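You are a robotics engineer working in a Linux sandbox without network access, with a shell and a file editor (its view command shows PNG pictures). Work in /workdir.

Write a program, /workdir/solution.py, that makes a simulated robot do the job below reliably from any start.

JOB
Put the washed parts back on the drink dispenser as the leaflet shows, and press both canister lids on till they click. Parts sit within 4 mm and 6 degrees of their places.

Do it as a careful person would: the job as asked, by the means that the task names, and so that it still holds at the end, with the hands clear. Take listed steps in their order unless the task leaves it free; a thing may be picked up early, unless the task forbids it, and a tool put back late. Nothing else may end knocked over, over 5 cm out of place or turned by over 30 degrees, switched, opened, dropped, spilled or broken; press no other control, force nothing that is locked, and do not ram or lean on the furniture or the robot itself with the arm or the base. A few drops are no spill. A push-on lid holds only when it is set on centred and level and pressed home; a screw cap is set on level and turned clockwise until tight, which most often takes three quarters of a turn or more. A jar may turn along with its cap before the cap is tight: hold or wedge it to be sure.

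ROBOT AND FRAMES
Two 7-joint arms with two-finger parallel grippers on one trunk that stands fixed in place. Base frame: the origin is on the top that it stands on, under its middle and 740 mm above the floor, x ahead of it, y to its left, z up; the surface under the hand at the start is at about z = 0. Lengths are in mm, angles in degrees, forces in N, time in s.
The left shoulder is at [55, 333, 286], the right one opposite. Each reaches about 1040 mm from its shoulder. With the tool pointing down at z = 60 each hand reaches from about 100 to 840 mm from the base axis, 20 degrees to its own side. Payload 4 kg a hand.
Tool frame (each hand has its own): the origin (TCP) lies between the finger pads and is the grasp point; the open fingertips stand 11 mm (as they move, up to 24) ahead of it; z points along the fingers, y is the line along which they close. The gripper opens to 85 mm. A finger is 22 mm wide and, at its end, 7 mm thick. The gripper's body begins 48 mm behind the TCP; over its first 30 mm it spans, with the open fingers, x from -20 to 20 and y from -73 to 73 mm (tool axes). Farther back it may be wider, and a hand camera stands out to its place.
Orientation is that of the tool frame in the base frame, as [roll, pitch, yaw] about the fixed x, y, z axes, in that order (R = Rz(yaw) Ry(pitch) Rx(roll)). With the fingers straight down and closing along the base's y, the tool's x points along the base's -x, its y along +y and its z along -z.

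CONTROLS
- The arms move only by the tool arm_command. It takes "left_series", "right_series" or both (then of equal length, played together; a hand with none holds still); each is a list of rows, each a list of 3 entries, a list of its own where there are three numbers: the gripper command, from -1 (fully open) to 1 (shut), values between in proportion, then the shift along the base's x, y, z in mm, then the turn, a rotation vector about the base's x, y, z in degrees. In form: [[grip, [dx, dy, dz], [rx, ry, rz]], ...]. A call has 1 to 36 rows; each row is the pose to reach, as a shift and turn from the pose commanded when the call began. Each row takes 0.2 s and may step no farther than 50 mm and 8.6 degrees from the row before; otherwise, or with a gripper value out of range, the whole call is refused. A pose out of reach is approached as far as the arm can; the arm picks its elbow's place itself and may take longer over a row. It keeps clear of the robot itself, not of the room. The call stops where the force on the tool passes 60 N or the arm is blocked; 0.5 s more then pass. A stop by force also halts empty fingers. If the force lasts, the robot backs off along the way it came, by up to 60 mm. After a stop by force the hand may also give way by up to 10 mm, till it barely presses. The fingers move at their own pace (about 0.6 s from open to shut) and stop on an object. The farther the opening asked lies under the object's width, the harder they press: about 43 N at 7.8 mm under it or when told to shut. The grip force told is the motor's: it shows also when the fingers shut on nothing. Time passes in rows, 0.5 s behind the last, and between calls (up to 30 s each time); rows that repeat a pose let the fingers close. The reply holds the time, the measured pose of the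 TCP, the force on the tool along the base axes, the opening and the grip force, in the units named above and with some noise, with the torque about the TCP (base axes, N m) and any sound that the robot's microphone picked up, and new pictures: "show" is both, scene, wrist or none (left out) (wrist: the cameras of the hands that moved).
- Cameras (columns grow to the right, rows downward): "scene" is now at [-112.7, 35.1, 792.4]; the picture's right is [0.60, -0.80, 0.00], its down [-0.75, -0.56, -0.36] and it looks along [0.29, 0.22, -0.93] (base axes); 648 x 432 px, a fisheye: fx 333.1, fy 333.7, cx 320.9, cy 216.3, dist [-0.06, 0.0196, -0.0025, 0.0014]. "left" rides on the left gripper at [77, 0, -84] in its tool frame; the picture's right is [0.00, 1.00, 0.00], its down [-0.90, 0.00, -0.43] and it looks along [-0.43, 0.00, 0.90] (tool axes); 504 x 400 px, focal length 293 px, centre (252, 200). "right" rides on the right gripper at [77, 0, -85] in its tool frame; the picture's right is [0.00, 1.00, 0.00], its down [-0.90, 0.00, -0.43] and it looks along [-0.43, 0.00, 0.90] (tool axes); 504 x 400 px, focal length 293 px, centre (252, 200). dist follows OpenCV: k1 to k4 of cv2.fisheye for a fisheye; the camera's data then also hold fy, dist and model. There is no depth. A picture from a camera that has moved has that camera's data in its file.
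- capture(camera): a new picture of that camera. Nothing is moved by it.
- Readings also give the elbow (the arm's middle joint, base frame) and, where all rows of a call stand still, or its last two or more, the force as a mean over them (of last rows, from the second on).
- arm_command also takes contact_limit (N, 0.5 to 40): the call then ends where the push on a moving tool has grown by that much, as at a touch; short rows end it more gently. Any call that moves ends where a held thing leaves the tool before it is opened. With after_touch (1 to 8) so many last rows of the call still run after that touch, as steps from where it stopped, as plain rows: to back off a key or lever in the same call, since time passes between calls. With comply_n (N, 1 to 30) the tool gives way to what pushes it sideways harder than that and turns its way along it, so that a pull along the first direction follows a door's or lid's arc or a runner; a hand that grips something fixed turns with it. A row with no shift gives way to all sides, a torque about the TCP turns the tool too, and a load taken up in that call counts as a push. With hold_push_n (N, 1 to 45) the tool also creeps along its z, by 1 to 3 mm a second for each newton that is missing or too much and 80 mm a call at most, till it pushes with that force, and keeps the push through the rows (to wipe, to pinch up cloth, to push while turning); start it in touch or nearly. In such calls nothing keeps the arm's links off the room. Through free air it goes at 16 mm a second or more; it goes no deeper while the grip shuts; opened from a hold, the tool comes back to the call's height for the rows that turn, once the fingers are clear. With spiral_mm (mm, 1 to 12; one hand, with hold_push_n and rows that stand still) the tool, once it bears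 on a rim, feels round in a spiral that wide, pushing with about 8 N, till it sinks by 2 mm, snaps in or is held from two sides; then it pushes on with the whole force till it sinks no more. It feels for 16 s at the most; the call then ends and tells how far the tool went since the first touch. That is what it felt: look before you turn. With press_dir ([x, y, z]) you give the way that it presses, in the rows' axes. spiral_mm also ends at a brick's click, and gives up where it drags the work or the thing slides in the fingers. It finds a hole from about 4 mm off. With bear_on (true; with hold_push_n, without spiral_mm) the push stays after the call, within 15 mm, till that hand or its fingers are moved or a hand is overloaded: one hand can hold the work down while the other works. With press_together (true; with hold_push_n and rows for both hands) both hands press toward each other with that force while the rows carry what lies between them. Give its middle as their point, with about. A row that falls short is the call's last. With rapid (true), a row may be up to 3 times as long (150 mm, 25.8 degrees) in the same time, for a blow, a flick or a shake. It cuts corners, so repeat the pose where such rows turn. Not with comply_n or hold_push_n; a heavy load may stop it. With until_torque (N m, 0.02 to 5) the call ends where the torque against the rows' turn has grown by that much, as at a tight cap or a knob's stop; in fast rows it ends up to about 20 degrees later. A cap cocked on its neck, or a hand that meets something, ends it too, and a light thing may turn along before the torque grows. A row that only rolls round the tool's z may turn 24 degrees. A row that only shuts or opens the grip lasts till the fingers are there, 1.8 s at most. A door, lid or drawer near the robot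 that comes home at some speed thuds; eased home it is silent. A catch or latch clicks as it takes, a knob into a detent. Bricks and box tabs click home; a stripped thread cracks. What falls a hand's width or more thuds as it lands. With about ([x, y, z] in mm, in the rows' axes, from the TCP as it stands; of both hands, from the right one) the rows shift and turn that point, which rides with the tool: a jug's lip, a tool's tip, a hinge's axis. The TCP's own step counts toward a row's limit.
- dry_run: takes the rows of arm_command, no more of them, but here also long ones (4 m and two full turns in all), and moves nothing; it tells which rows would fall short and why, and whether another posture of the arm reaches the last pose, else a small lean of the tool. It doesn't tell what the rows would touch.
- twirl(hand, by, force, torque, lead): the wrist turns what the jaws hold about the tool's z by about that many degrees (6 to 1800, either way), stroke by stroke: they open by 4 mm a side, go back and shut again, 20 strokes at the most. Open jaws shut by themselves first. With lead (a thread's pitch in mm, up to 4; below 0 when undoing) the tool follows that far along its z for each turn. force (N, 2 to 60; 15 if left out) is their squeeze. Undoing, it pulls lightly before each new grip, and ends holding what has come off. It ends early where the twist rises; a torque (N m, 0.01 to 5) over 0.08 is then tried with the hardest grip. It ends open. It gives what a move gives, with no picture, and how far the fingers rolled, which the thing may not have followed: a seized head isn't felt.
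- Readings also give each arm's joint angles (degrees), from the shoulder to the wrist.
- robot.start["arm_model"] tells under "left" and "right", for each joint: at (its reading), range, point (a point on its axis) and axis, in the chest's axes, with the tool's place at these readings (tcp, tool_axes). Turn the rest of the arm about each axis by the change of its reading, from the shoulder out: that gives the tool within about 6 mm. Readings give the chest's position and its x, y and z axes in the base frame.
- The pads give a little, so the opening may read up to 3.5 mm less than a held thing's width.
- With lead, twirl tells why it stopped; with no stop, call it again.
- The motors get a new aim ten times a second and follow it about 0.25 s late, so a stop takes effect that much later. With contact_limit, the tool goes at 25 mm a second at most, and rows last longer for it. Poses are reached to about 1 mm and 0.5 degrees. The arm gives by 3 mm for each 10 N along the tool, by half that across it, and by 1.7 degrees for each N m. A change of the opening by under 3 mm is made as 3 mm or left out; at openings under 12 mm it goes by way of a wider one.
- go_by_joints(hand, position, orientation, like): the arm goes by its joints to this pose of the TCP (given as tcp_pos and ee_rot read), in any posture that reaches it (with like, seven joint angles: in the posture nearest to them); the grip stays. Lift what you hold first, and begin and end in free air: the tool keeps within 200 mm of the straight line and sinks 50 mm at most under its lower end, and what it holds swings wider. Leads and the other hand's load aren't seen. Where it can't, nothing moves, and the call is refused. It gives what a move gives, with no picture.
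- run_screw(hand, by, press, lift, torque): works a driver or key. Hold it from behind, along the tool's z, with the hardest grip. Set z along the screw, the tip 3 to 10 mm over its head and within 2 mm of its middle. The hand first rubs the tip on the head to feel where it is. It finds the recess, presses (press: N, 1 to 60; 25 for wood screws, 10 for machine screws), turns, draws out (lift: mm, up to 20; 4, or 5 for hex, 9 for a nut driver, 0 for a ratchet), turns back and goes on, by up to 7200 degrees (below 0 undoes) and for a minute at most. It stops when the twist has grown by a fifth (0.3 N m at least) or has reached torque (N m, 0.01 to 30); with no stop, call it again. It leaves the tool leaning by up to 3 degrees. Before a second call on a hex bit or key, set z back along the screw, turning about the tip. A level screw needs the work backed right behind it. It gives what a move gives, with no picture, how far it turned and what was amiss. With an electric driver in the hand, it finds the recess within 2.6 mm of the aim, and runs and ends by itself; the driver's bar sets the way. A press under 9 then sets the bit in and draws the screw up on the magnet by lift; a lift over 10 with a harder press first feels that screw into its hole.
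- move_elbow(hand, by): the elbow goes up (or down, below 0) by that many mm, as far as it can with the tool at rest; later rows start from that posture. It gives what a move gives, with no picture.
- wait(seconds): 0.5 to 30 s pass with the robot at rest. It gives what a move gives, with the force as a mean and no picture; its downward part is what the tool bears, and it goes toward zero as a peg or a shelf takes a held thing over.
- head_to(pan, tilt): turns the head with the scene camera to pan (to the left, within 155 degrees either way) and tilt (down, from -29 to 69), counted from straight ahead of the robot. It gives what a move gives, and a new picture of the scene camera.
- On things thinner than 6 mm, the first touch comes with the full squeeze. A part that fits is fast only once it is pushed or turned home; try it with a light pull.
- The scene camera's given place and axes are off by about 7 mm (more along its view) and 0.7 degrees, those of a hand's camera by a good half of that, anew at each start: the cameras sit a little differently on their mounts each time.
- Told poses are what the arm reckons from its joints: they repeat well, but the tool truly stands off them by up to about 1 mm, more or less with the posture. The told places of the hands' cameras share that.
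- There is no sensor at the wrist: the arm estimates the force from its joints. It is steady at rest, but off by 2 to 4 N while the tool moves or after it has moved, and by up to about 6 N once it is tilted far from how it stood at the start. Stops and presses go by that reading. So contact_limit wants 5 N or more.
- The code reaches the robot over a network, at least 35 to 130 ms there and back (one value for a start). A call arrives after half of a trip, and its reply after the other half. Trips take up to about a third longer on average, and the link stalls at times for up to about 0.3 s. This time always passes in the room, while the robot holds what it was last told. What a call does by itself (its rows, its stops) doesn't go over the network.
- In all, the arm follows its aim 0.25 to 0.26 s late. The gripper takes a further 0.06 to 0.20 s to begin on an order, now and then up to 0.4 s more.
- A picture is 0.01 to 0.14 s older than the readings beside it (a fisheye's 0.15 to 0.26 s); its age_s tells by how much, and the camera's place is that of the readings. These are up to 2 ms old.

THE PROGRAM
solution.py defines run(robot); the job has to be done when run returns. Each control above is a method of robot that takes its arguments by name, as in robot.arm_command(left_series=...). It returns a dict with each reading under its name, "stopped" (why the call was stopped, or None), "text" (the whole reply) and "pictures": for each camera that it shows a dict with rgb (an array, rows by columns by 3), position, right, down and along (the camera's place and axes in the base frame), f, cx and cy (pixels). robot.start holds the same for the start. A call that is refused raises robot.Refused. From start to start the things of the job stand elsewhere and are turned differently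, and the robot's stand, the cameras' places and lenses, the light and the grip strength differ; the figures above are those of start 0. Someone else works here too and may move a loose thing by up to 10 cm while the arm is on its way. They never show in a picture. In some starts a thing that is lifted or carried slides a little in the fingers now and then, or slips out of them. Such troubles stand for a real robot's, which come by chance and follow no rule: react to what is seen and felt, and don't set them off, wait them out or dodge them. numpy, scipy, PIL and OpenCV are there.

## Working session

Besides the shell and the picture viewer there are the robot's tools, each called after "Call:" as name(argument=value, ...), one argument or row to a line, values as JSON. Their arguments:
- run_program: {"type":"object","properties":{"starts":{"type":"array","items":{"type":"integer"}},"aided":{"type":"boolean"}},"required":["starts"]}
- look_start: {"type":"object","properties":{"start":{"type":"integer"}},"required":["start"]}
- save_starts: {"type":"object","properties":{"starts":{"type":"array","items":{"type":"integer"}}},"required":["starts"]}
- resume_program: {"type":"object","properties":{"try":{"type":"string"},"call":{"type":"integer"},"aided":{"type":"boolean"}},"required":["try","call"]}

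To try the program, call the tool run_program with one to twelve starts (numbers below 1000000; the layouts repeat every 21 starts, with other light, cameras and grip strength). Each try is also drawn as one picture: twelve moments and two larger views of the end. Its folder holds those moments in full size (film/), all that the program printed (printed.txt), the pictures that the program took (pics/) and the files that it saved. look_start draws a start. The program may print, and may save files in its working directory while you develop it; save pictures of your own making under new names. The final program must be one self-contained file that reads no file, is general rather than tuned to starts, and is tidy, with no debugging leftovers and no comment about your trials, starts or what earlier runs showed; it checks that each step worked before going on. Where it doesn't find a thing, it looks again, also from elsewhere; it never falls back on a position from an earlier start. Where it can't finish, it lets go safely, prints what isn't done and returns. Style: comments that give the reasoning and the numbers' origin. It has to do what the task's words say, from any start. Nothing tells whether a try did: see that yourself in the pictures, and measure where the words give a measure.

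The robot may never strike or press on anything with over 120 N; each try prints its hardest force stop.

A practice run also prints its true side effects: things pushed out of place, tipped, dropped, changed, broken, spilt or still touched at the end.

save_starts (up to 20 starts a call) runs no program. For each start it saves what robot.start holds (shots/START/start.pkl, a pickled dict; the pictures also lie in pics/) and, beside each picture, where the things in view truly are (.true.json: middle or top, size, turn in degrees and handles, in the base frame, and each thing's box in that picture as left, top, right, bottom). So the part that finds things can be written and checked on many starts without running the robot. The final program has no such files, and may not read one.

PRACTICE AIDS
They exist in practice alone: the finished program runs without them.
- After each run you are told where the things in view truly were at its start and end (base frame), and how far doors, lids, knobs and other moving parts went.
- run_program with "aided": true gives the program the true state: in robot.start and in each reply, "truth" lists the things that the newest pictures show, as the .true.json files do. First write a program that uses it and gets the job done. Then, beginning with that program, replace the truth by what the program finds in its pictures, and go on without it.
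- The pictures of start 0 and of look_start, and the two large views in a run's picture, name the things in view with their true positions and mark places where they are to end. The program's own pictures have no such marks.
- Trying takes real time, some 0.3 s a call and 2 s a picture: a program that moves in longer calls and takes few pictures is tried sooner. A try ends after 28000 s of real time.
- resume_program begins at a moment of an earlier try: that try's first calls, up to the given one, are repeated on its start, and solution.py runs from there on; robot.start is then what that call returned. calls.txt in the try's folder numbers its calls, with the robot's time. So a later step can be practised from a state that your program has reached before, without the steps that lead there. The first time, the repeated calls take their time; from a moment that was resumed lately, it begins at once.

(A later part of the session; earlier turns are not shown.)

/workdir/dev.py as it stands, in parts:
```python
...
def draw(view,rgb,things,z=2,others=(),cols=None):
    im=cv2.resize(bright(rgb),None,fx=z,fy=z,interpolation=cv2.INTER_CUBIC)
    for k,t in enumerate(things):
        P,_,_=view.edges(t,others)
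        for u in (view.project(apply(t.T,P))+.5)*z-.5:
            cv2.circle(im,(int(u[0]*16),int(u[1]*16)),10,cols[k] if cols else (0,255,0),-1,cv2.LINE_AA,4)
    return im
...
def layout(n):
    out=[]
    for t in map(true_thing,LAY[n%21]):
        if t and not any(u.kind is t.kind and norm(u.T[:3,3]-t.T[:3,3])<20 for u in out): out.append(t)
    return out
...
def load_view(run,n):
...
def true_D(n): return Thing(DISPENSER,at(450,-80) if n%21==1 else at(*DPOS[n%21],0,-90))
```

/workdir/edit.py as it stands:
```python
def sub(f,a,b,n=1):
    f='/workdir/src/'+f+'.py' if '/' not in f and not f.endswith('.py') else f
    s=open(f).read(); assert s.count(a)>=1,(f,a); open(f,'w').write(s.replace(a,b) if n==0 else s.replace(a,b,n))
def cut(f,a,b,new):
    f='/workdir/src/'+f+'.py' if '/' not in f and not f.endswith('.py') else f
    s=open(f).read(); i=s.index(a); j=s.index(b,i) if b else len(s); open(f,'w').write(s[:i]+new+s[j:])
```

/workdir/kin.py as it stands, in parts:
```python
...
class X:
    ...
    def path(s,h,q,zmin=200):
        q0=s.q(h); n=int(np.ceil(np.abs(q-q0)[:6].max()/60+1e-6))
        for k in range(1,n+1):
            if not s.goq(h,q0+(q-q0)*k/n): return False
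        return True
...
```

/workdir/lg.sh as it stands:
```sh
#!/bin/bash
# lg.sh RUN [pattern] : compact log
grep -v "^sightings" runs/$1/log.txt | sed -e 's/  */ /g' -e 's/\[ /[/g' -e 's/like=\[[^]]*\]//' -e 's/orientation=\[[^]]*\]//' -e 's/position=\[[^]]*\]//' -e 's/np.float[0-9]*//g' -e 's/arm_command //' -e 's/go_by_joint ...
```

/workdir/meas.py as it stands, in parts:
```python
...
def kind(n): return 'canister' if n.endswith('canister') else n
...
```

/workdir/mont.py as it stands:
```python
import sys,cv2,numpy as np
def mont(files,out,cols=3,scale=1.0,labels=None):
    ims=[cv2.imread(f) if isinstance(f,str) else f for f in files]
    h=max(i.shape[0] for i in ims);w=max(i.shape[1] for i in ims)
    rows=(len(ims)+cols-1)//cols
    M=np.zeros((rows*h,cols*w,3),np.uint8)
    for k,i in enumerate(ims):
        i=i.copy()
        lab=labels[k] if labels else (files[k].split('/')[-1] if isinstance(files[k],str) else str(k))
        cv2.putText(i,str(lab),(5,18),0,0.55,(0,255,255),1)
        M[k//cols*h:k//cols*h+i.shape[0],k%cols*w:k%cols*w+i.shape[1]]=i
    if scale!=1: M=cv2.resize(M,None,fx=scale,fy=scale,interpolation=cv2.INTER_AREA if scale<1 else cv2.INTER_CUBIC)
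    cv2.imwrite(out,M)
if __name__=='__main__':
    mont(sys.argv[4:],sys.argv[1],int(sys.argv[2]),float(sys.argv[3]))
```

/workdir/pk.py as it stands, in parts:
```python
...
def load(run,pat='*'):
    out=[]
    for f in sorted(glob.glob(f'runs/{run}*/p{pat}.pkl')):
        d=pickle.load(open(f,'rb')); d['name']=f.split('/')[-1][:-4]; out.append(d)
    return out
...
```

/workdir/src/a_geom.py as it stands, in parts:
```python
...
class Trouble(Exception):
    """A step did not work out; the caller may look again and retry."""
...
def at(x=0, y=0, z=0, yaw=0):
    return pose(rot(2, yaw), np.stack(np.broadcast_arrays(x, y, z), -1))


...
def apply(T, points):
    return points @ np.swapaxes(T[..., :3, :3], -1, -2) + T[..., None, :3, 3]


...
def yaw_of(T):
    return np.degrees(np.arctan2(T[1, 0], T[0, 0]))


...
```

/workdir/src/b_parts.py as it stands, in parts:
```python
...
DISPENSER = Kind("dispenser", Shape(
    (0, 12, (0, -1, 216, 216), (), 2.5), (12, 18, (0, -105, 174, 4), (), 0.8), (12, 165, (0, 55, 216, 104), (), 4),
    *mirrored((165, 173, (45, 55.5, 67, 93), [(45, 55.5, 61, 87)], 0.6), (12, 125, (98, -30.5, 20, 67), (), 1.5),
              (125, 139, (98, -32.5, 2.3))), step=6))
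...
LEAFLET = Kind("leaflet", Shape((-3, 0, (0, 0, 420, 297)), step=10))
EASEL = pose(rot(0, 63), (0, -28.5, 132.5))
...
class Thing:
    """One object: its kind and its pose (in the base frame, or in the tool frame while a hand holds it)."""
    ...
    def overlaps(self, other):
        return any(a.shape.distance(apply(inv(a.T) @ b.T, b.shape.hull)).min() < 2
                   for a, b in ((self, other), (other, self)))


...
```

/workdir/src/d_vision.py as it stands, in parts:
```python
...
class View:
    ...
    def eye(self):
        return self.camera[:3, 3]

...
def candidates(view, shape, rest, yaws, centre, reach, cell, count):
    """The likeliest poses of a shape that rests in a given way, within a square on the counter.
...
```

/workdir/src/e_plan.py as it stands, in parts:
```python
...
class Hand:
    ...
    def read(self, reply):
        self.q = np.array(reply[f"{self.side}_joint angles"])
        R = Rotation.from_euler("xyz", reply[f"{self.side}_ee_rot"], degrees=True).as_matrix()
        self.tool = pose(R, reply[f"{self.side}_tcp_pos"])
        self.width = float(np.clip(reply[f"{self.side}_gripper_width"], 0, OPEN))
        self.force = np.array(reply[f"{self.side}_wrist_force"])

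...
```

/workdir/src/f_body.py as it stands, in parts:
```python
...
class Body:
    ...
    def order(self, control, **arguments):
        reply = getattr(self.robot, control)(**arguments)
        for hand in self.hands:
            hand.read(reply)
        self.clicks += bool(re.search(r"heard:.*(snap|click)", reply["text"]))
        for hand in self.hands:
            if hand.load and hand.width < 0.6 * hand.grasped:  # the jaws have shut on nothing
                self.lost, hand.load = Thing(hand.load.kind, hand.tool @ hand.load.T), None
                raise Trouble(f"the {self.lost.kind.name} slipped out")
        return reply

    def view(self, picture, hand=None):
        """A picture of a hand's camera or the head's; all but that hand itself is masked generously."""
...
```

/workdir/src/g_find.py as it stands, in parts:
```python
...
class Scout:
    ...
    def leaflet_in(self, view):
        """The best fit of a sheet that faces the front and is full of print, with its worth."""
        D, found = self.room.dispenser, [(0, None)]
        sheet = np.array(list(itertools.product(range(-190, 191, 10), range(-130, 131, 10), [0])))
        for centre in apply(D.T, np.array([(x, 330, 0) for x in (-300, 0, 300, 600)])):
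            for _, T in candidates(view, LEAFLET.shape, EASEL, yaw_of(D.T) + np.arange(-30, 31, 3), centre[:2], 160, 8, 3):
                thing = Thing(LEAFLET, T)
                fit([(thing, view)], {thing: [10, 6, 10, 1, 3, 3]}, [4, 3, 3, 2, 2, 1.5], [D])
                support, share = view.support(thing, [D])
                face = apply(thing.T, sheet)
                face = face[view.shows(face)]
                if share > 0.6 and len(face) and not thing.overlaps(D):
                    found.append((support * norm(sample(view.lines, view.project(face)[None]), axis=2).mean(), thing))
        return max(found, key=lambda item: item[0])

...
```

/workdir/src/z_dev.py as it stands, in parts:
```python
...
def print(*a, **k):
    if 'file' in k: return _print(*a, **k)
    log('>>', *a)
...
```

```bash
cd /workdir; ./lg.sh 024_start22 | sed -n '/FOUND/,$p' | cut -c1-220 | sed -n '16,75p'
```

```text
 leaflet [1222.2 151.1 133.6] 24.1 [-1.65, -1.28, -9.88, 0.17, -0.29, 0.33] [0.24, -1.55, -13.93, 0.1, 0.0, 0.13]
PLAN 1.4s ('left', 'drip pan', 35, [2.8, -49.7, 34.1], [-0.21, 0.0, -0.98], [21.5, 72.5, 0. , 31.5, -4.4, 87.3, 159.1], [48. , 67. , 0. , 41.9, -9.1, 79.4, 134.2])
PLAN 0.8s ('left', 'drip pan', 70, [82. , 7.9, 32.3], [-0.0, -0.59, -0.81], [19.5, 76.3, 0. , 32.9, 17.9, 37.7, -29.6], [1.6, 69.8, 0. , 48.4, -39.8, 66.6, 106.3])
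PLAN 1.1s ('left', 'drip pan', 35, [2.8, -49.7, 34.1], [-0.21, 0.0, -0.98], [23.1, 63.6, 0. , 52.1, -4.8, 75.4, 158.6], [48. , 67. , 0. , 41.9, -9.1, 79.4, 134.2])
PLAN 1.0s ('right', 'drip pan', 69, [82. , -7.9, 32.3], [-0.0, 0.59, -0.81], [21.3, 77.8, 0. , 29.3, 19.8, 40.7, -33.4], [22.6, 70.1, 0. , 47.6, -41.6, 54.9, 89.9])
PLAN 1.1s ('left', 'drip pan', 37, [2.8, -49.7, 34.1], [-0.21, 0.0, -0.98], [20.6, 41.7, 0. , 105.1, 11.2, 22.3, -30.6], [48. , 67. , 0. , 41.9, -9.1, 79.4, 134.2])
PLAN 1.7s ('right', 'drip pan', 69, [82. , -7.9, 32.3], [-0.0, 0.59, -0.81], [21.3, 77.8, 0. , 29.3, 19.8, 40.7, -33.4], [24.3, 63.7, 0. , 63.3, -47. , 47.1, 97. ])
PLAN 1.4s ('left', 'drip pan', 34, [-2.8, -49.7, 34.1], [0.21, 0.0, -0.98], [21.8, 51.6, 0. , 80.5, 7.4, 37. , 152.7], [57.5, 55. , 0. , 69.5, 13.3, 49.7, 114.3])
PLAN 0.9s ('right', 'drip pan', 85, [82. , -10. , 30.6], [-0.0, 0.74, -0.67], [22.9, 72.9, 0. , 50.2, 57.7, 20.7, -72.3], [21. , 84.4, 0. , 22. , -50.8, 63.6, 88.7])
PLAN 1.0s ('left', 'drip pan', 35, [2.8, -49.7, 34.1], [-0.21, 0.0, -0.98], [8.2, 61.5, 0. , 57. , -13.7, 60.5, 88.4], [48. , 67. , 0. , 41.9, -9.1, 79.4, 134.2])
PLAN 0.6s ('right', 'drip pan', 66, [82. , -7.9, 32.3], [-0.0, 0.59, -0.81], [21.3, 77.8, 0. , 29.3, 19.8, 40.7, -33.4], [46.1, 58.3, 0. , 77.2, 56.9, 30.3, -93. ])
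PLAN 0.9s ('left', 'drip pan', 36, [2.8, -49.7, 34.1], [-0.21, 0.0, -0.98], [7.5, 53.6, 0. , 75.6, -10.9, 41.8, 45. ], [48. , 67. , 0. , 41.9, -9.1, 79.4, 134.2])
PLAN 0.5s ('left', 'drip pan', 61, [82. , 7.9, 32.3], [0.0, -0.59, -0.81], [19.5, 76.3, 0. , 32.9, 17.9, 37.7, 150.4], [30.6, 49. , 0. , 103.5, 66.9, 38.3, 46.1])
 #27 206s J left    -> [907.4 91. 152.6] q [19. 69. -0. 27. 15. 50. 155.] w 85.3 F [-0.8 0.5 -0.7] 
 #28 207s left 4 rows to 0.44 [0. 0. 0.] [0. 0. 0.] -> [907.2 91.6 152. ] q [19. 69. -0. 27. 15. 50. 155.] w 24.5 F [-0.5 1.1 -1.3] 
 #29 208s capture camera=left 
 view 13 left [785.5 93. 177.9]
refresh 0.4s True drip pan [913.1 9.5 -0. ] [0.59, 0.64] ([0.1, 0.5, -0. , -0.1], 0)
 #30 211s left 9 rows to 0.44 [-2. -0. -95.7] [-0.2 0.1 0.7] cl=8 -> [904.8 90.9 56.2] q [20. 74. 1. 34. 17. 39. 151.] w 24.5 F [-0.3 0.5 0. ] 
 #31 212s capture camera=left 
 view 14 left [783.1 91.4 82.5]
>> below ((0.5631925987107672), (0.5989583333333334)) [-0. -0.7 -0. -0. 0. -0.2]
 #32 213s left 2 rows to 0.44 [0.7 0. -23.9] [0.2 -0.1 0. ] cl=8 -> [905.3 91.2 32.5] q [20. 76. 1. 34. 17. 38. 150.] w 24.5 F [-0.9 -0.1 -1.6] 
 #33 213s capture camera=left 
 view 15 left [783.5 91.6 58.4]
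>> below ((0.5154507955325989), (0.49081364829396323)) [0.3 0. -0. -0. -0. -0.1]
 #34 214s left 4 rows to 1.00 [0. 0. 0.] [0. 0. 0.] -> [905.8 91.1 33.2] q [20. 76. 1. 33. 17. 38. 150.] w 7.9 F [-0.8 -0.3 -1.8] 
 #35 216s left 10 rows to 1.00 [0.2 -0.1 119.1] [-0.1 0.1 -0.2] -> [905.5 91.5 151.8] q [19. 69. -2. 27. 16. 51. 154.] w 7.9 F [-2.4 1.2 -2.2] 
 #36 219s J left    -> [747.2 111. 195.3] q [20. 50. -2. 51. 9. 62. 110.] w 7.9 F [-0.3 0.6 -0.5] 
 #37 222s J left    -> [545.6 143.6 240.2] q [20. 32. -0. 76. 0. 72. 66.] w 7.9 F [1. -0.3 0.6] 
 #38 224s J left    -> [565.2 213.8 181. ] q [26. 34. -0. 89. 26. 59. 66.] w 7.9 F [-0.3 0.1 -0.6] 
 #39 226s J left    -> [585.8 222.5 145.8] q [31. 36. 0. 101. 52. 46. 66.] w 7.9 F [1. 2.4 -0.8] 
 #40 226s capture camera=left 
 view 16 left [499.9 136.3 171.7]
>> trials [(0, (0.04)), (1, (0.17)), (1, (0.2)), (2, (0.21)), (2, (0.17)), (2, (0.14)), (2, (0.17)), (3, (0.2)), (3, (0.2)), (3, (0.22)), (3, (0.21))]
measure 0.7s sup 0.20 in hand [82. 9.9 41.6] [90. 0. -143.9] err ([-1.4, -2.4, 10.8, -2. ], 5)
 #41 227s left 1 rows to 1.00 [0.3 -0.3 0.5] [-0.2 -0.1 0.1] -> [586.6 221.8 147.2] q [31. 36. 0. 101. 52. 46. 66.] w 7.9 F [0.3 2. -0.9] 
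 #42 228s J left    -> [584.5 220.1 157.4] q [31. 35. -0. 100. 51. 48. 67.] w 7.9 F [-0.7 0.5 -2.1] 
 #43 229s capture camera=left 
 view 17 left [498.6 133.7 183.1]
>> trials [(0, (0.21)), (1, (0.2)), (1, (0.13)), (2, (0.22)), (2, (0.18)), (2, (0.17)), (2, (0.17)), (3, (0.19)), (3, (0.21)), (3, (0.19)), (3, (0.19))]
measure 0.7s sup 0.21 in hand [82.3 10.4 41.9] [90. 0. -143.9] err ([-0.8, -2.6, 9.5, -1.9], 5)
 #44 233s left 9 rows to 1.00 [-0.4 0.6 -95.5] [-0.1 0. -0.1] cl=8 -> [583.8 219.1 64.1] q [35. 45. 5. 104. 60. 37. 53.] w 7.9 F [-1.6 -0.3 2.9] 
 #45 234s left 1 rows to 1.00 [-0.3 -1.6 2.2] [0. 0. 0.] -> [583.4 219.5 64.4] q [34. 45. 4. 104. 59. 38. 54.] w 7.9 F [-1.2 0. -0.3] 
 #46 234s capture camera=left 
 view 18 left [497.4 133.3 90.1]
>> trials [(0, (0.14)), (1, (0.16)), (1, (0.15)), (2, (0.18)), (2, (0.18)), (2, (0.16)), (2, (0.19)), (3, (0.34)), (3, (0.29)), (3, (0.27)), (3, (0.31))]
measure 0.8s sup 0.34 in hand [82.8 1.7 44.1] [90. 0. -168.4] err ([6., 5., 25., -1.], 25)
 #47 237s left 8 rows to 1.00 [1.3 1.3 93.2] [-0.1 0.1 0. ] -> [585. 221.5 157.4] q [30. 35. -1. 100. 51. 48. 68.] w 7.9 F [-1. 0. -0.6] 
 #48 238s left 1 rows to 1.00 [-0.1 -0.8 12.1] [-0.1 0. -0. ] cl=15 -> [585.5 220.4 169.9] q [30. 34. -2. 99. 50. 49. 69.] w 7.9 F [-0.3 -0.8 -1.3] 
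 #49 239s J left    -> [562.1 209.8 192.8] q [24. 33. -2. 88. 26. 61. 90.] w 7.9 F [0.6 1.4 -0.6] 
 #50 241s J left    -> [545.8 143.7 240.3] q [20. 32. -1. 76. 0. 73. 110.] w 7.9 F [-0.6 2.2 -0.4] 
 #51 243s J left    -> [590.2 227.6 160.3] q [16. 35. -1. 87. 13. 53. 111.] w 7.9 F [1.3 0.1 0.2] 
 #52 243s capture camera=left 
 view 19 left [520. 156.7 234.7]
>> trials [(0, (0.33)), (1, (0.31)), (1, (0.31)), (2, (0.25)), (2, (0.23)), (2, (0.25)), (2, (0.23)), (3, (0.35)), (3, (0.32)), (3, (0.31)), (3, (0.27))]
measure 0.8s sup 0.33 in hand [82.8 1.6 43.9] [89.9 0. -168.4] err ([1.8, 1.3, 3.2, 0.1], 3)
 #53 247s left 9 rows to 1.00 [-0.2 -0.4 -96.4] [0.1 -0.2 -0. ] cl=8 -> [588.7 222.1 71.9] q [16. 42. -0. 93. 15. 40. 107.] w 2.9 F [0. -0.1 -0.7] stopped in row 9 (left hand): the force on the tool changed by as much as
>> the drip pan slipped out
 #54 253s left 6 rows to 1.00 [0.4 0.8 72.5] [0. 0. -0.] cl=15 -> [588.8 222.9 145. ] q [15. 36. -2. 89. 14. 50. 110.] w 2.9 F [-0.4 0.8 -1.4] 
```

```bash
cd /workdir; ./lg.sh 024_start22 | sed -n '/FOUND/,$p' | cut -c1-220 | sed -n '76,125p'; cat /tmp/t23.py; python3 /tmp/t23.py 024_start22:16 024_start22:18 024_start22:19 024_start22:15
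```

```text
 #55 256s J left    -> [545.5 144.3 315.3] q [19. 30. -3. 66. 2. 85. 143.] w 2.9 F [0.5 -0.1 -0.6] 
 #56 257s left 4 rows to -1.00 [0. 0. 0.] [0. 0. 0.] -> [545.3 143.8 315.3] q [19. 30. -3. 65. 2. 85. 143.] w 85.3 F [0.6 -0.2 0.6] 
 #57 258s capture camera=left 
 view 20 left [465.1 121.8 408. ]
 #58 267s J left    -> [545.7 143.7 314.6] q [22. 29. 2. 66. -1. 85. -143.] w 85.3 F [0.1 0.1 2.1] 
 #59 268s capture camera=left 
 view 21 left [499.8 213.6 406.8]
>> trials [(0, (0.45)), (1, (0.34)), (1, (0.33)), (1, (0.32)), (1, (0.35))]
>> trials [(0, (0.22)), (1, (0.24)), (1, (0.24)), (1, (0.14)), (1, (0.22))]
>> trials [(0, (0.12)), (1, (0.16)), (1, (0.16)), (1, (0.17)), (1, (0.2))]
>> trials [(0, (0.35)), (1, (0.36)), (1, (0.25)), (1, (0.27)), (1, (0.34))]
>> trials [(0, (0.21)), (1, (0.22)), (1, (0.15)), (1, (0.14)), (1, (0.21))]
>> trials [(0, (0.16)), (1, (0.14)), (1, (0.16)), (1, (0.15)), (1, (0.18))]
>> trials [(0, (0.44)), (1, (0.44)), (1, (0.42)), (1, (0.36)), (1, (0.42))]
>> trials [(0, (0.2)), (1, (0.21)), (1, (0.22)), (1, (0.22)), (1, (0.21))]
>> trials [(0, (0.14)), (1, (0.18)), (1, (0.19)), (1, (0.16)), (1, (0.18))]
>> trials [(0, (0.32)), (1, (0.31)), (1, (0.29)), (1, (0.28)), (1, (0.34))]
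>> trials [(0, (0.15)), (1, (0.16)), (1, (0.16)), (1, (0.15)), (1, (0.16))]
>> trials [(0, (0.16)), (1, (0.21)), (1, (0.19)), (1, (0.2)), (1, (0.21))]
fallen 18.4s 0.04 ([665.4, 113.5, 0. ], [-0.0, 0.0, 1.0], ([1.4, -0.5, 0. , 0.5], 178))
 #60 294s J left    -> [545.8 143.9 315.1] q [20. 30. -1. 65. 0. 85. -72.] w 85.3 F [0. 2.4 0.9] 
 #61 295s capture camera=left 
 view 22 left [598. 208.6 407.8]
>> trials [(0, (0.44)), (1, (0.44)), (1, (0.42)), (1, (0.36)), (1, (0.42))]
>> trials [(0, (0.2)), (1, (0.22)), (1, (0.22)), (1, (0.22)), (1, (0.21))]
>> trials [(0, (0.14)), (1, (0.18)), (1, (0.16)), (1, (0.19)), (1, (0.18))]
>> trials [(0, (0.32)), (1, (0.31)), (1, (0.29)), (1, (0.28)), (1, (0.34))]
>> trials [(0, (0.15)), (1, (0.16)), (1, (0.16)), (1, (0.15)), (1, (0.16))]
>> trials [(0, (0.16)), (1, (0.21)), (1, (0.19)), (1, (0.2)), (1, (0.21))]
>> trials [(0, (0.38)), (1, (0.29)), (1, (0.32)), (1, (0.3)), (1, (0.29))]
>> trials [(0, (0.23)), (1, (0.25)), (1, (0.26)), (1, (0.23)), (1, (0.26))]
>> trials [(0, (0.19)), (1, (0.2)), (1, (0.19)), (1, (0.18)), (1, (0.19))]
>> trials [(0, (0.3)), (1, (0.32)), (1, (0.26)), (1, (0.29)), (1, (0.31))]
>> trials [(0, (0.19)), (1, (0.23)), (1, (0.2)), (1, (0.17)), (1, (0.19))]
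>> trials [(0, (0.17)), (1, (0.18)), (1, (0.16)), (1, (0.19)), (1, (0.18))]
fallen 16.0s 0.0 ([665.1, 113.1, 0. ], [-0.0, 0.0, 1.0], ([1.1, -0.9, 0. , 0.2], 178))
 #62 321s J right    -> [579.7 -330.2 315.1] q [-0. 29. -0. 66. 0. 85. -72.] w 85.3 F [-1.1 -0.5 1.2] 
 #63 322s capture camera=right 
 view 23 right [604.4 -408.9 408.3]
>> trials [(0, (0.38)), (1, (0.29)), (1, (0.32)), (1, (0.3)), (1, (0.29))]
>> trials [(0, (0.23)), (1, (0.25)), (1, (0.26)), (1, (0.23)), (1, (0.26))]
>> trials [(0, (0.19)), (1, (0.2)), (1, (0.19)), (1, (0.18)), (1, (0.19))]
>> trials [(0, (0.3)), (1, (0.32)), (1, (0.26)), (1, (0.29)), (1, (0.31))]
>> trials [(0, (0.19)), (1, (0.23)), (1, (0.2)), (1, (0.17)), (1, (0.19))]
>> trials [(0, (0.17)), (1, (0.18)), (1, (0.16)), (1, (0.19)), (1, (0.18))]
>> trials [(0, (0.23)), (1, (0.31)), (1, (0.3)), (1, (0.26)), (1, (0.32))]
>> trials [(0, (0.1)), (1, (0.09)), (1, (0.11)), (1, (0.11)), (1, (0.06))]
>> trials [(0, (0.1)), (1, (0.09)), (1, (0.09)), (1, (0.12)), (1, (0.12))]
>> trials [(0, (0.11)), (1, (0.07)), (1, (0.08)), (1, (0.08)), (1, (0.03))]
>> trials [(0, (0.1)), (1, (0.14)), (1, (0.1)), (1, (0.12)), (1, (0.13))]
import sys; sys.path.insert(0,'/workdir')
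from dev import *
ims=[]
for a in sys.argv[1:]:
    run,n=a.split(':'); v=load_view(run,int(n)); th=v.things+([v.held] if v.held else [])
    ims.append(draw(v,v.rgb,th[-1:]+th[:1],2,th,[(0,255,0),(0,255,255)]))
cv2.imwrite('v/a.png',np.hstack(ims) if len(ims)<3 else np.vstack([np.hstack(ims[:2]),np.hstack(ims[2:4])]))
```

View /workdir/v/a.png

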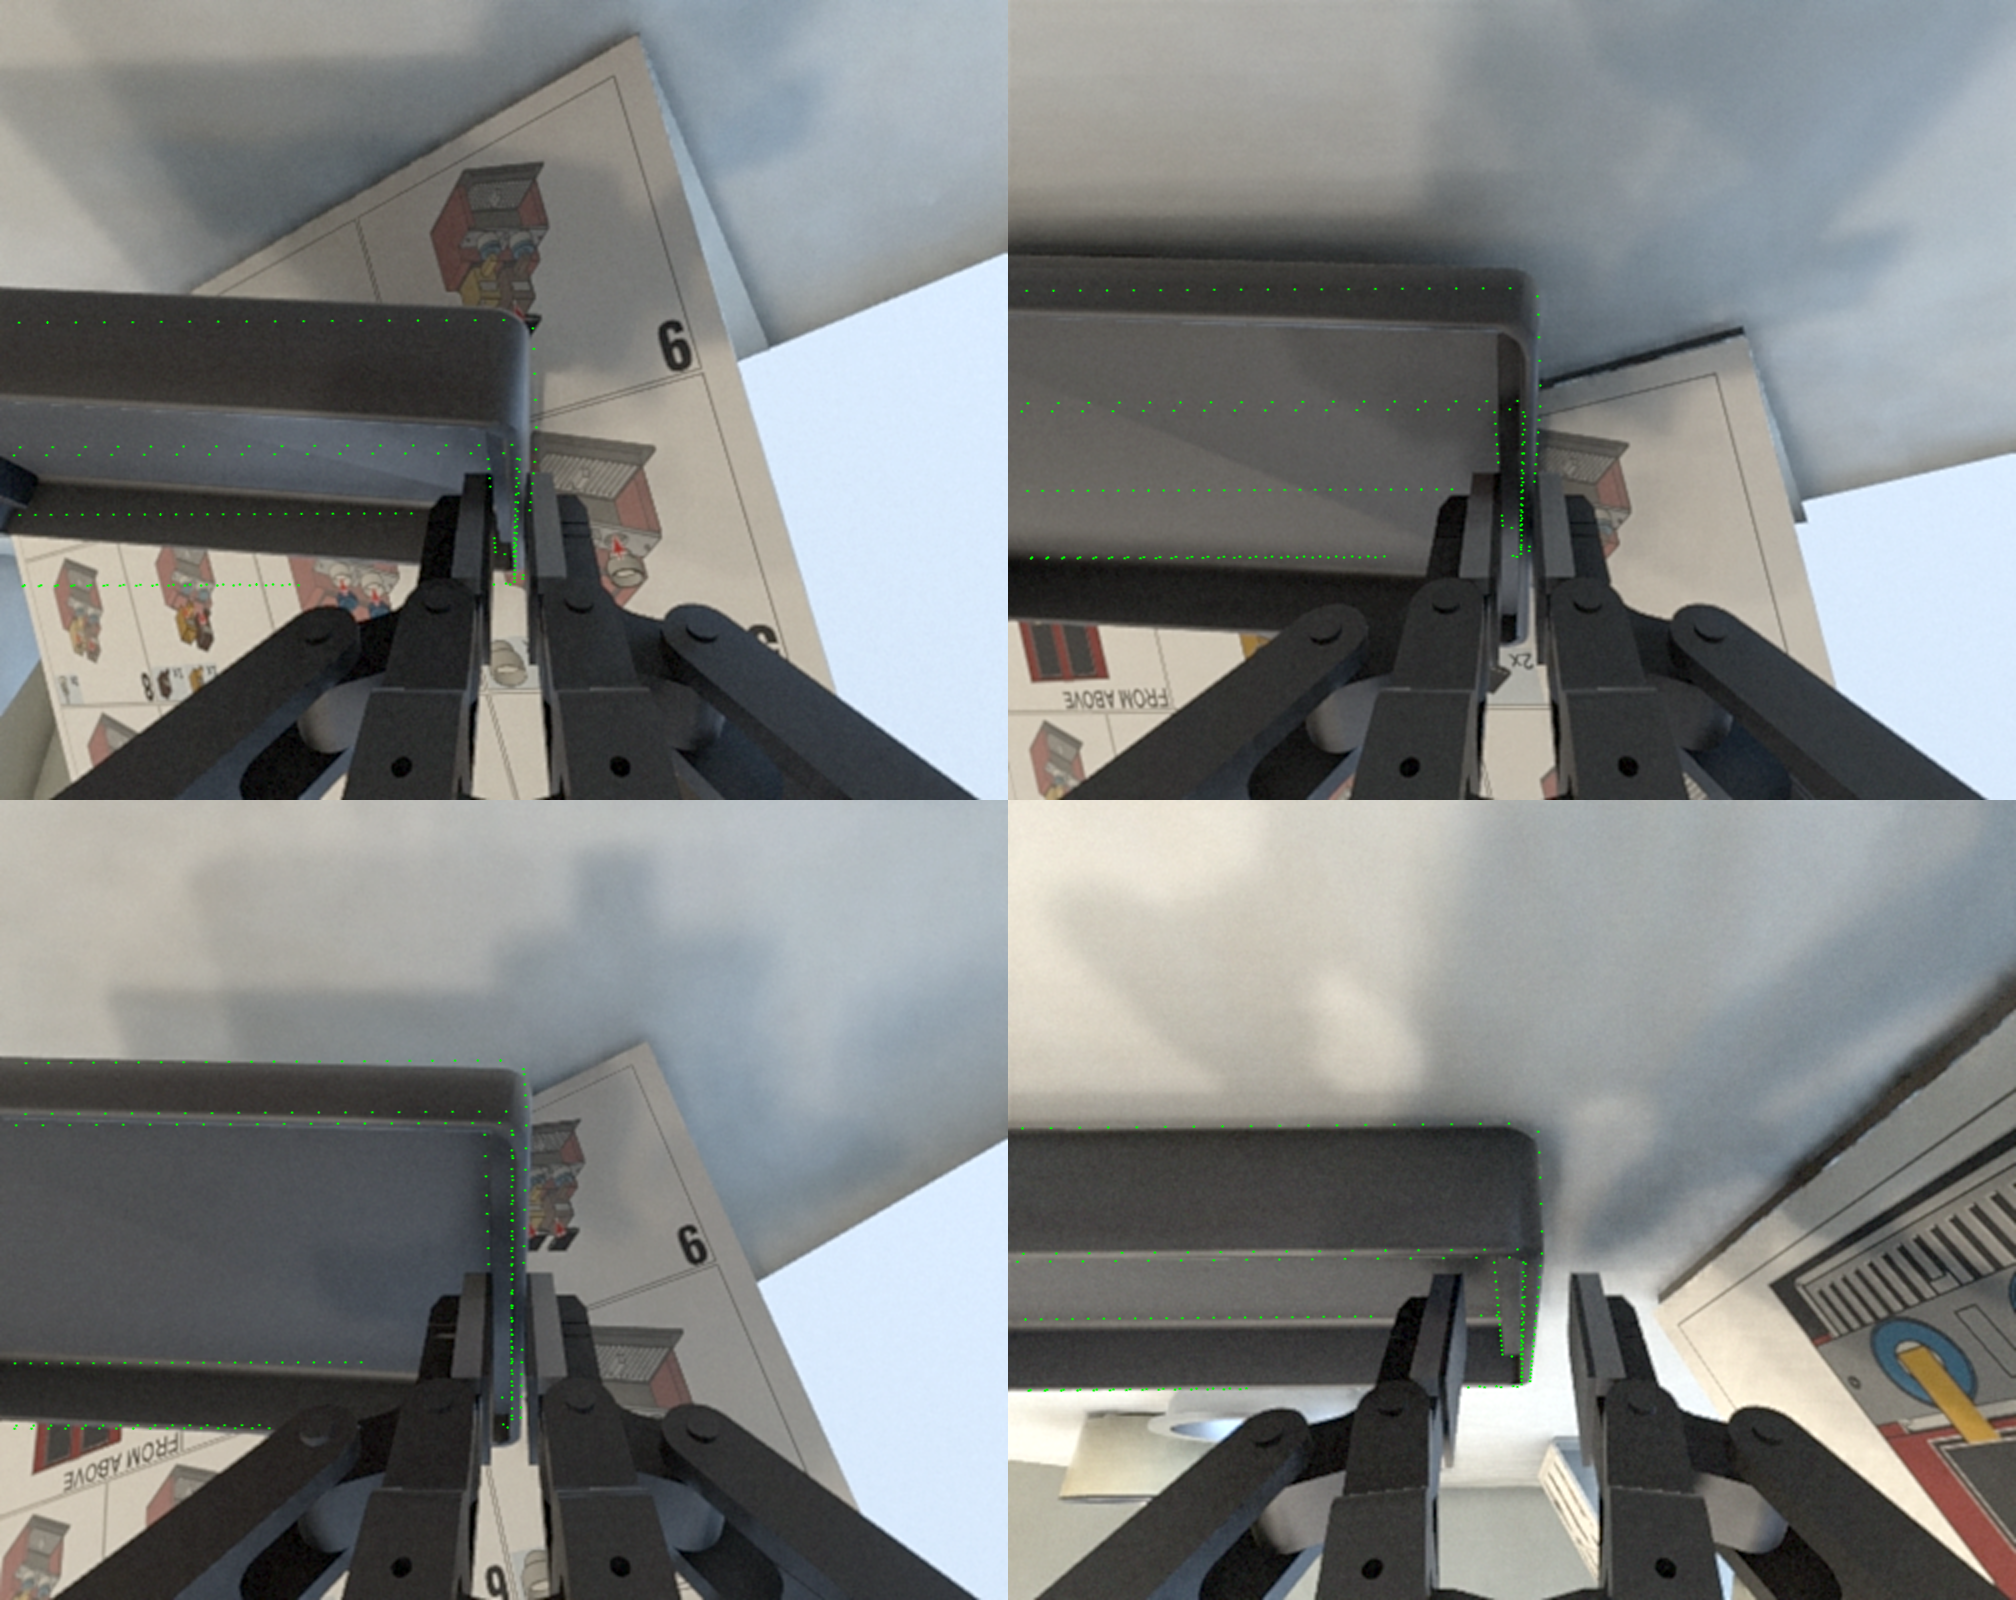

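```bash
cd /workdir; python3 - <<'EOF'
from dev import *
for n in range(21):
    D=true_D(n)
    print(n,[( (inv(D.T)@t.T)[:2,3].round().tolist(), round(yaw_of(inv(D.T)@t.T))) for t in layout(n) if t.kind is LEAFLET])
EOF
for d in runs/02[24]_start*; do echo $d $(grep "^leaflet" $d/log.txt | tr -s ' '| cut -c1-70); done; grep -h -B1 "slipped out" runs/02[24]*/log.txt | grep "#" | sed -e 's/.* w / w /' | cut -c1-150
```

```text
0 [([260.0, 327.0], -6)]
1 []
2 [([331.0, 346.0], -2)]
3 []
4 [([226.0, 218.0], -1)]
5 [([278.0, 339.0], -6)]
6 [([334.0, 301.0], -8)]
7 [([251.0, 355.0], 0)]
8 []
9 [([362.0, 282.0], 5)]
10 [([321.0, 314.0], 1)]
11 [([388.0, 284.0], 6)]
12 [([350.0, 305.0], -2)]
13 [([294.0, 293.0], -13)]
14 [([311.0, 326.0], 7)]
15 [([380.0, 293.0], -7)]
16 []
17 [([267.0, 301.0], 11)]
18 [([315.0, 267.0], -1)]
19 [([306.0, 338.0], -1)]
20 [([234.0, 266.0], -2)]
runs/022_start21 leaflet 0.14592027369543575 [598.7 39.1 138.3]
runs/022_start23 leaflet 0.13894012569791647 [624.2 13.5 136.9]
runs/022_start24 leaflet 0.1332849851199627 [630.9 390.7 139.8]
runs/022_start28 leaflet 0.12337255814299604 [644.3 355.4 136.9]
runs/022_start31 leaflet 0.1359448454704215 [636.1 -72.6 140.2]
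runs/022_start32 leaflet 0.15099994738182762 [603.1 260. 140.4]
runs/022_start34 leaflet 0.09768277799603017 [579.6 49.5 133.8]
runs/022_start37 leaflet 0.14542756922146116 [641. 447.1 134.4]
runs/024_start22 leaflet 0.14976382658844836 [1221.5 152. 132.9]
runs/024_start25 leaflet 0.13502749537744638 [500.7 371.2 133.5]
runs/024_start26 leaflet 0.13114265244152692 [664.9 71.2 135.8]
runs/024_start27 leaflet 0.13224550361995122 [627.6 12.9 133.6]
runs/024_start28 leaflet 0.12250191284265874 [643.9 354.2 137.2]
runs/024_start29 leaflet 0.1406240748616546 [622.8 299.1 138.4]
runs/024_start30 leaflet 0.13266567191126738 [607.8 -11.6 136.9]
runs/024_start34 leaflet 0.0979363532317772 [579.8 49.2 134. ]
 w 0.0 F [ 0.6  0.1 -0.1] stopped (right hand): the held thing left the tool; the commanded pose is now the measured one
 w 0.0 F [-0.5 -0.2  0.2] stopped in row 27 (left hand): the held thing left the tool; the commanded pose is now the measured one heard: thud
 w 0.0 F [-1.6 -1.1 -0.5] stopped (left hand): the held thing left the tool; the commanded pose is now the measured one heard: thud
 w 0.0 F [ 0.2 -1.2 -1.9] stopped in row 14 (left hand): the held thing left the tool; the commanded pose is now the measured one heard: thud
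 w 0.0 F [ 0.5 -1.5 -2. ] stopped in row 5 (left hand): the held thing left the tool; the commanded pose is now the measured one
 w 3.6 F [ 1.2 -0.8  0.6] stopped (left hand): the held thing left the tool; the commanded pose is now the measured one heard: thud
 w 3.2 F [ 2.1 -1.4  3.3] stopped (left hand): the held thing left the tool; the commanded pose is now the measured one heard: thud
 w 2.9 F [ 0.  -0.1 -0.7] stopped in row 9 (left hand): the force on the tool changed by as much as was asked; the commanded pose now lies on the row'
 w 6.8 F [-1.3  1.   2. ] stopped (left hand): the held thing left the tool; the commanded pose is now the measured one heard: thud
 w 0.0 F [ 2.6 -1.4  1.7] stopped (left hand): the held thing left the tool; the commanded pose is now the measured one heard: thud
 w 0.0 F [ 1.6 -0.7  0.5] stopped in row 8 (left hand): the held thing left the tool; the commanded pose is now the measured one
 w 0.0 F [ 0.3 -0.4  1.1] stopped (left hand): the held thing left the tool; the commanded pose is now the measured one heard: thud
 w 0.0 F [-0.2  0.2  1.2] stopped (left hand): the held thing left the tool; the commanded pose is now the measured one heard: thud
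 w 0.0 F [ 0.3 -0.3  0.7] stopped (left hand): the held thing left the tool; the commanded pose is now the measured one
 w 0.0 F [-0.1  0.4  0.5] stopped (left hand): the held thing left the tool; the commanded pose is now the measured one heard: thud
 w 0.0 F [ 0.  -0.9 -1. ] stopped in row 4 (left hand): the held thing left the tool; the commanded pose is now the measured one
```

```bash
cd /workdir; ./lg.sh 024_start22 "view.*scene|leaflet|head_to"; python3 - <<'EOF'
from dev import *
v=load_view('024_start22',2)
l=load_view('024_start22',14)
th=[t for t in l.things if t.kind in (LEAFLET,DISPENSER)]+[Thing(LEAFLET,at(775,295,0,-16)@EASEL)]
print(v.side)
cv2.imwrite('v/a.png',draw(v,v.rgb,th,2,[],[(0,255,255),(0,255,0),(255,0,255)]))
EOF
```

```text
 view 2 scene [-90.5 -28.1 806.7]
leaflet 0.14976382658844836 [1221.5 152. 132.9]
 leaflet [1222.2 151.1 133.6] 24.1 [-1.65, -1.28, -9.88, 0.17, -0.29, 0.33] [0.24, -1.55, -13.93, 0.1, 0.0, 0.13]
scene
```

View /workdir/v/a.png

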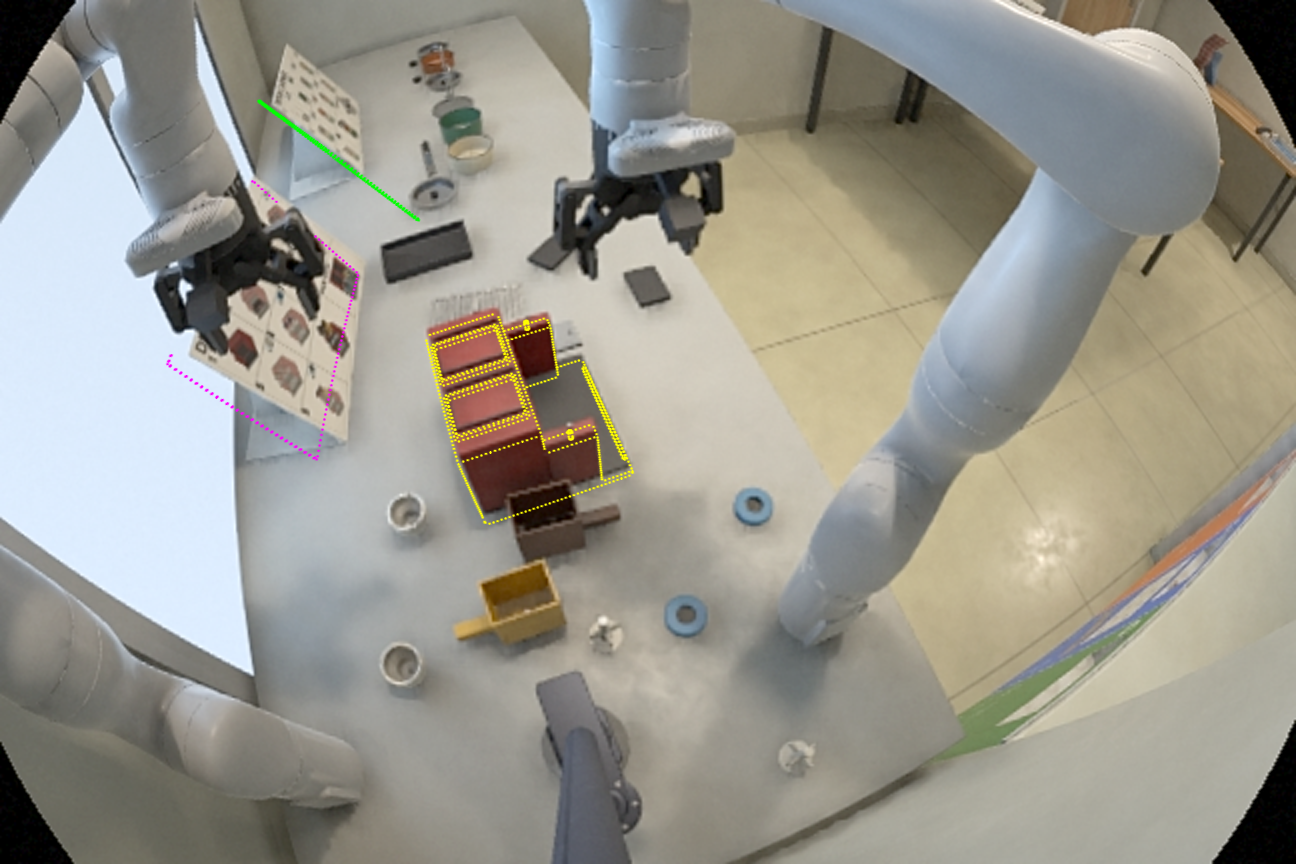

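```bash
cd /workdir; cat > /tmp/e2.py <<'EOF'
import sys; sys.path.insert(0,'/workdir')
from edit import *
sub('g_find','''        for centre in apply(D.T, np.array([(x, 330, 0) for x in (-300, 0, 300, 600)])):
            for _, T in candidates(view, LEAFLET.shape, EASEL, yaw_of(D.T) + np.arange(-30, 31, 3), centre[:2], 160, 8, 3):
''','''        yaws = yaw_of(D.T) + np.arange(-30, 31, 3)
        for centre in apply(D.T, np.array([(x, 330, 0) for x in (-320, 0, 320)])):
            for _, T in candidates(view, LEAFLET.shape, EASEL, yaws, centre[:2], 170, 8, 3):
''')
sub('g_find','''                if share > 0.6 and len(face) and not thing.overlaps(D):
''','''                eye = apply(inv(thing.T), view.eye)[0]  # seen edge-on, any long line would pass for a sheet
                if share > 0.6 and len(face) and eye[2] > 0.2 * norm(eye) and not thing.overlaps(D):
''')
sub('f_body','''            if hand.load and hand.width < 0.6 * hand.grasped:  # the jaws have shut on nothing
                self.lost, hand.load = Thing(hand.load.kind, hand.tool @ hand.load.T), None
                raise Trouble(f"the {self.lost.kind.name} slipped out")
''','''            if hand.load and hand.width < 0.6 * hand.grasped:  # the jaws are shutting, on a thinner spot or on nothing
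                hand.read(self.robot.wait(seconds=0.5))
                hand.grasped = hand.width
                if hand.width < 1.2:  # the thinnest wall is 2.5 thick
                    self.lost, hand.load = Thing(hand.load.kind, hand.tool @ hand.load.T), None
                    raise Trouble(f"the {self.lost.kind.name} slipped out")
''')
EOF
python3 /tmp/e2.py; ./lg.sh 024_start27 "measure|sits|peck|PLAN|preview|does not|view" | sed -n '/PLAN.*bridge/,$p' | cut -c1-200 | head -64
```

```text
PLAN 0.4s ('left', 'bowl bridge', 17, [0. , 0. , 35.5], [0.0, 0.0, -1.0], [38.9, 43.7, 0. , 97.4, -0. , 38.9, -44.2], [-5.3, 2.8, 0. , 135.9, -0. , 41.4, 5. ])
 view 24 left [509.1 29.6 230.4]
 view 25 left [512.1 28.8 133.3]
 view 26 left [512.3 27.7 109.4]
 view 27 left [351.2 350.5 290.4]
measure 1.0s sup 0.58 in hand [1.9 0.3 33.5] [-89.9 -0. 180. ] err ([3.1, -2.3, 2.5, 0.3], 0) ('dispenser', [-0.7, -0.7, -0. , 0.6])
 view 28 left [356.8 352.7 252.7]
measure 1.2s sup 0.63 in hand [2. 0.3 33.3] [-89.9 -0.1 180. ] err ([2.6, -1.8, 2.1, -0.2], 0) ('dispenser', [-0.7, -0.7, -0. , 0.6])
 view 29 left [357.4 353. 248.2]
measure 1.7s sup 0.54 in hand [2. 0.2 33.4] [-89.9 -0.1 179.9] err ([3.2, -1.2, 2.4, -0.1], 0) ('dispenser', [-0.6, -1. , -0. , 0.1])
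>> bowl bridge peck 0 0 short [0.3 0.7 15.4 0.3 0.1 0.8]
 view 30 left [357.4 351.5 245.1]
measure 1.5s sup 0.27 in hand [1.7 -0.8 36.2] [-89.9 -0.1 179.9] err ([1.9, -1.8, 3. , 0.6], 2) ('dispenser', [-0.7, -1.4, -0. , -0. ])
>> bowl bridge peck 0 0 short [-0. 0. 9. -0.8 -0.3 -0.4]
 view 31 left [357.9 348.9 247.2]
measure 1.5s sup 0.30 in hand [1.8 -0.5 35.7] [-89.9 -0.1 179.9] err ([2.1, -1.2, 0.9, 0.8], 1) ('dispenser', [-0.7, -1.5, -0. , -0.4])
>> bowl bridge peck 1.5 0 short [0.3 -1.4 11.9 0.6 -0. 0.2]
 view 32 left [357.1 352.9 248.1]
measure 1.0s sup 0.57 in hand [2. 0.2 33.4] [-89.9 -0.2 179.9] err ([2.7, -1.5, 1.4, -0. ], 0) ('dispenser', [-0.3, -1.8, -0. , -0.1])
>> bowl bridge peck -1.5 0 short [-0.4 2.2 15.4 0.2 0.2 0.1]
 view 33 left [358.9 350.8 235.2]
measure 1.5s sup 0.57 in hand [2. 0.2 33.2] [-89.9 -0.2 179.9] err ([3.2, -2. , 2.2, 0.1], 0) ('dispenser', [-0.7, -1.7, -0. , -0.6])
>> bowl bridge peck 0 1.5 short [2.3 -0.7 2.2 0.1 -0.2 0.7]
 view 34 left [351.4 350.8 291.2]
>> sits [0.5 2.1 2.3 0.1 0.2 0.8] 0.57 1
>> the bowl bridge does not sit in its place
PLAN 0.3s ('left', 'bowl bridge', 13, [-0. , -2.8, 37.3], [0.0, 0.21, -0.98], [-3.6, 11.3, 0. , 125.9, 1.1, 54.6, 2.7], [-3.7, 11.5, 0. , 126.4, 1.1, 54.1, 3.6])
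 view 35 left [376.1 348.3 288.6]
 view 36 left [377.4 349. 245.4]
 view 37 left [378.3 348.6 219.7]
 view 38 left [367.6 348.1 275.8]
measure 1.0s sup 0.60 in hand [2. -3. 37.6] [-90. 0. -168.2] err ([3.2, -2.3, 1.9, 0.4], 1) ('dispenser', [-0.7, -1.7, -0. , -0.6])
 view 39 left [373.9 350.9 240.7]
measure 0.9s sup 0.64 in hand [2. -2.8 37.5] [-90. 0. -168.2] err ([3.7, -2.3, 2.9, 0.4], 1) ('dispenser', [-1.5, -1.7, -0. , -0.6])
 view 40 left [374. 350.1 240.8]
measure 0.8s sup 0.64 in hand [2. -2.8 37.5] [-90. 0. -168.2] err ([3.8, -2.2, 2. , 0.3], 1) ('dispenser', [-1.6, -1.9, -0. , -0.5])
 view 41 left [373.1 350.2 240.8]
measure 0.8s sup 0.64 in hand [2. -2.8 37.5] [-90. 0. -168.1] err ([3.9, -2.1, 2. , 0.3], 1) ('dispenser', [-2. , -1.8, 0. , -0.3])
 view 42 left [372. 350.9 235.9]
measure 0.9s sup 0.61 in hand [1.9 -2.8 37.4] [-89.9 -0.1 -168.1] err ([3.3, -1.5, 1.9, -0. ], 1) ('dispenser', [-1.8, -1.8, 0. , -0.5])
>> bowl bridge peck 0 0 short [-0.6 0.1 14.9 0.1 -0.2 0.5]
 view 43 left [373.4 349.8 236. ]
measure 0.8s sup 0.61 in hand [1.9 -2.9 37.4] [-89.9 -0.1 -168.1] err ([3.4, -2. , 2.1, 0.5], 1) ('dispenser', [-1.3, -1.8, 0. , -0.4])
>> bowl bridge peck 0 0 short [0.1 -0.4 15.1 0. -0.1 -0.1]
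 view 44 left [372.5 348.5 235.9]
measure 1.0s sup 0.63 in hand [2. -2.8 37.4] [-89.9 -0.2 -168.1] err ([3.5, -2.3, 2. , 0.5], 1) ('dispenser', [-0.4, -1.9, 0. , -0.3])
>> bowl bridge peck 1.5 0 short [-1.6 -1.6 15. 0.1 -0.1 -0.2]
 view 45 left [375.5 351.2 234.2]
measure 0.9s sup 0.43 in hand [2.4 -3. 37.5] [-90. -0. -168.1] err ([2.7, -2.1, 2.8, 0.2], 1) ('dispenser', [0.2, -2. , 0. , -0.1])
>> bowl bridge peck -1.5 0 short [0.2 1. 13.8 -0.2 0.3 -0.7]
 view 46 left [377. 351.1 221.8]
measure 0.9s sup 0.65 in hand [2. -2.8 37.4] [-90. -0. -168.1] err ([3.6, -1.5, 1.4, 0.2], 1) ('dispenser', [1.3, -2.2, 0. , 0. ])
>> bowl bridge peck 0 1.5 short [0.8 0.6 1.4 0.2 0.2 0.1]
 view 47 left [370.6 351.2 277.6]
>> sits [-0.6 -0.3 0. -0. -0. 0.3] 0.51 0
PLAN 1.5s ('left', 'mixing funnel', 27, [0. , 0. , 56.4], [0.0, 0.0, -1.0], [-35.4, 52.3, 0. , 72. , 0. , 55.7, 5.3], [-15.6, 2.7, 0. , 133.5, -0. , 43.8, -14.4])
 view 48 left [604.3 708.3 238.9]
 view 49 left [608.5 704.6 154.9]
 view 50 left [609.1 705.9 130.6]
 view 51 left [349.3 428.1 305.4]
measure 0.9s sup 0.44 in hand [-0.2 -1.8 55.3] [0. -0. 180.] err ([2.6, 0.2, 1.4, -4.1], 0) ('dispenser', [2.5, -0.9, 0. , 0.1]) ('bridge', [2.8, -0.7, 0. , 0.1])
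 view 52 left [348.3 432.7 267.2]
measure 1.2s sup 0.48 in hand [0.2 -2. 54.9] [0. -0. 180.] err ([3.6, -0.8, 2.2, -4.7], 0) ('dispenser', [2.8, -1.4, 0. , 0.3]) ('bridge', [3.6, 0.1, 0. , 0.3])
 view 53 left [348.9 432.5 267.7]
```

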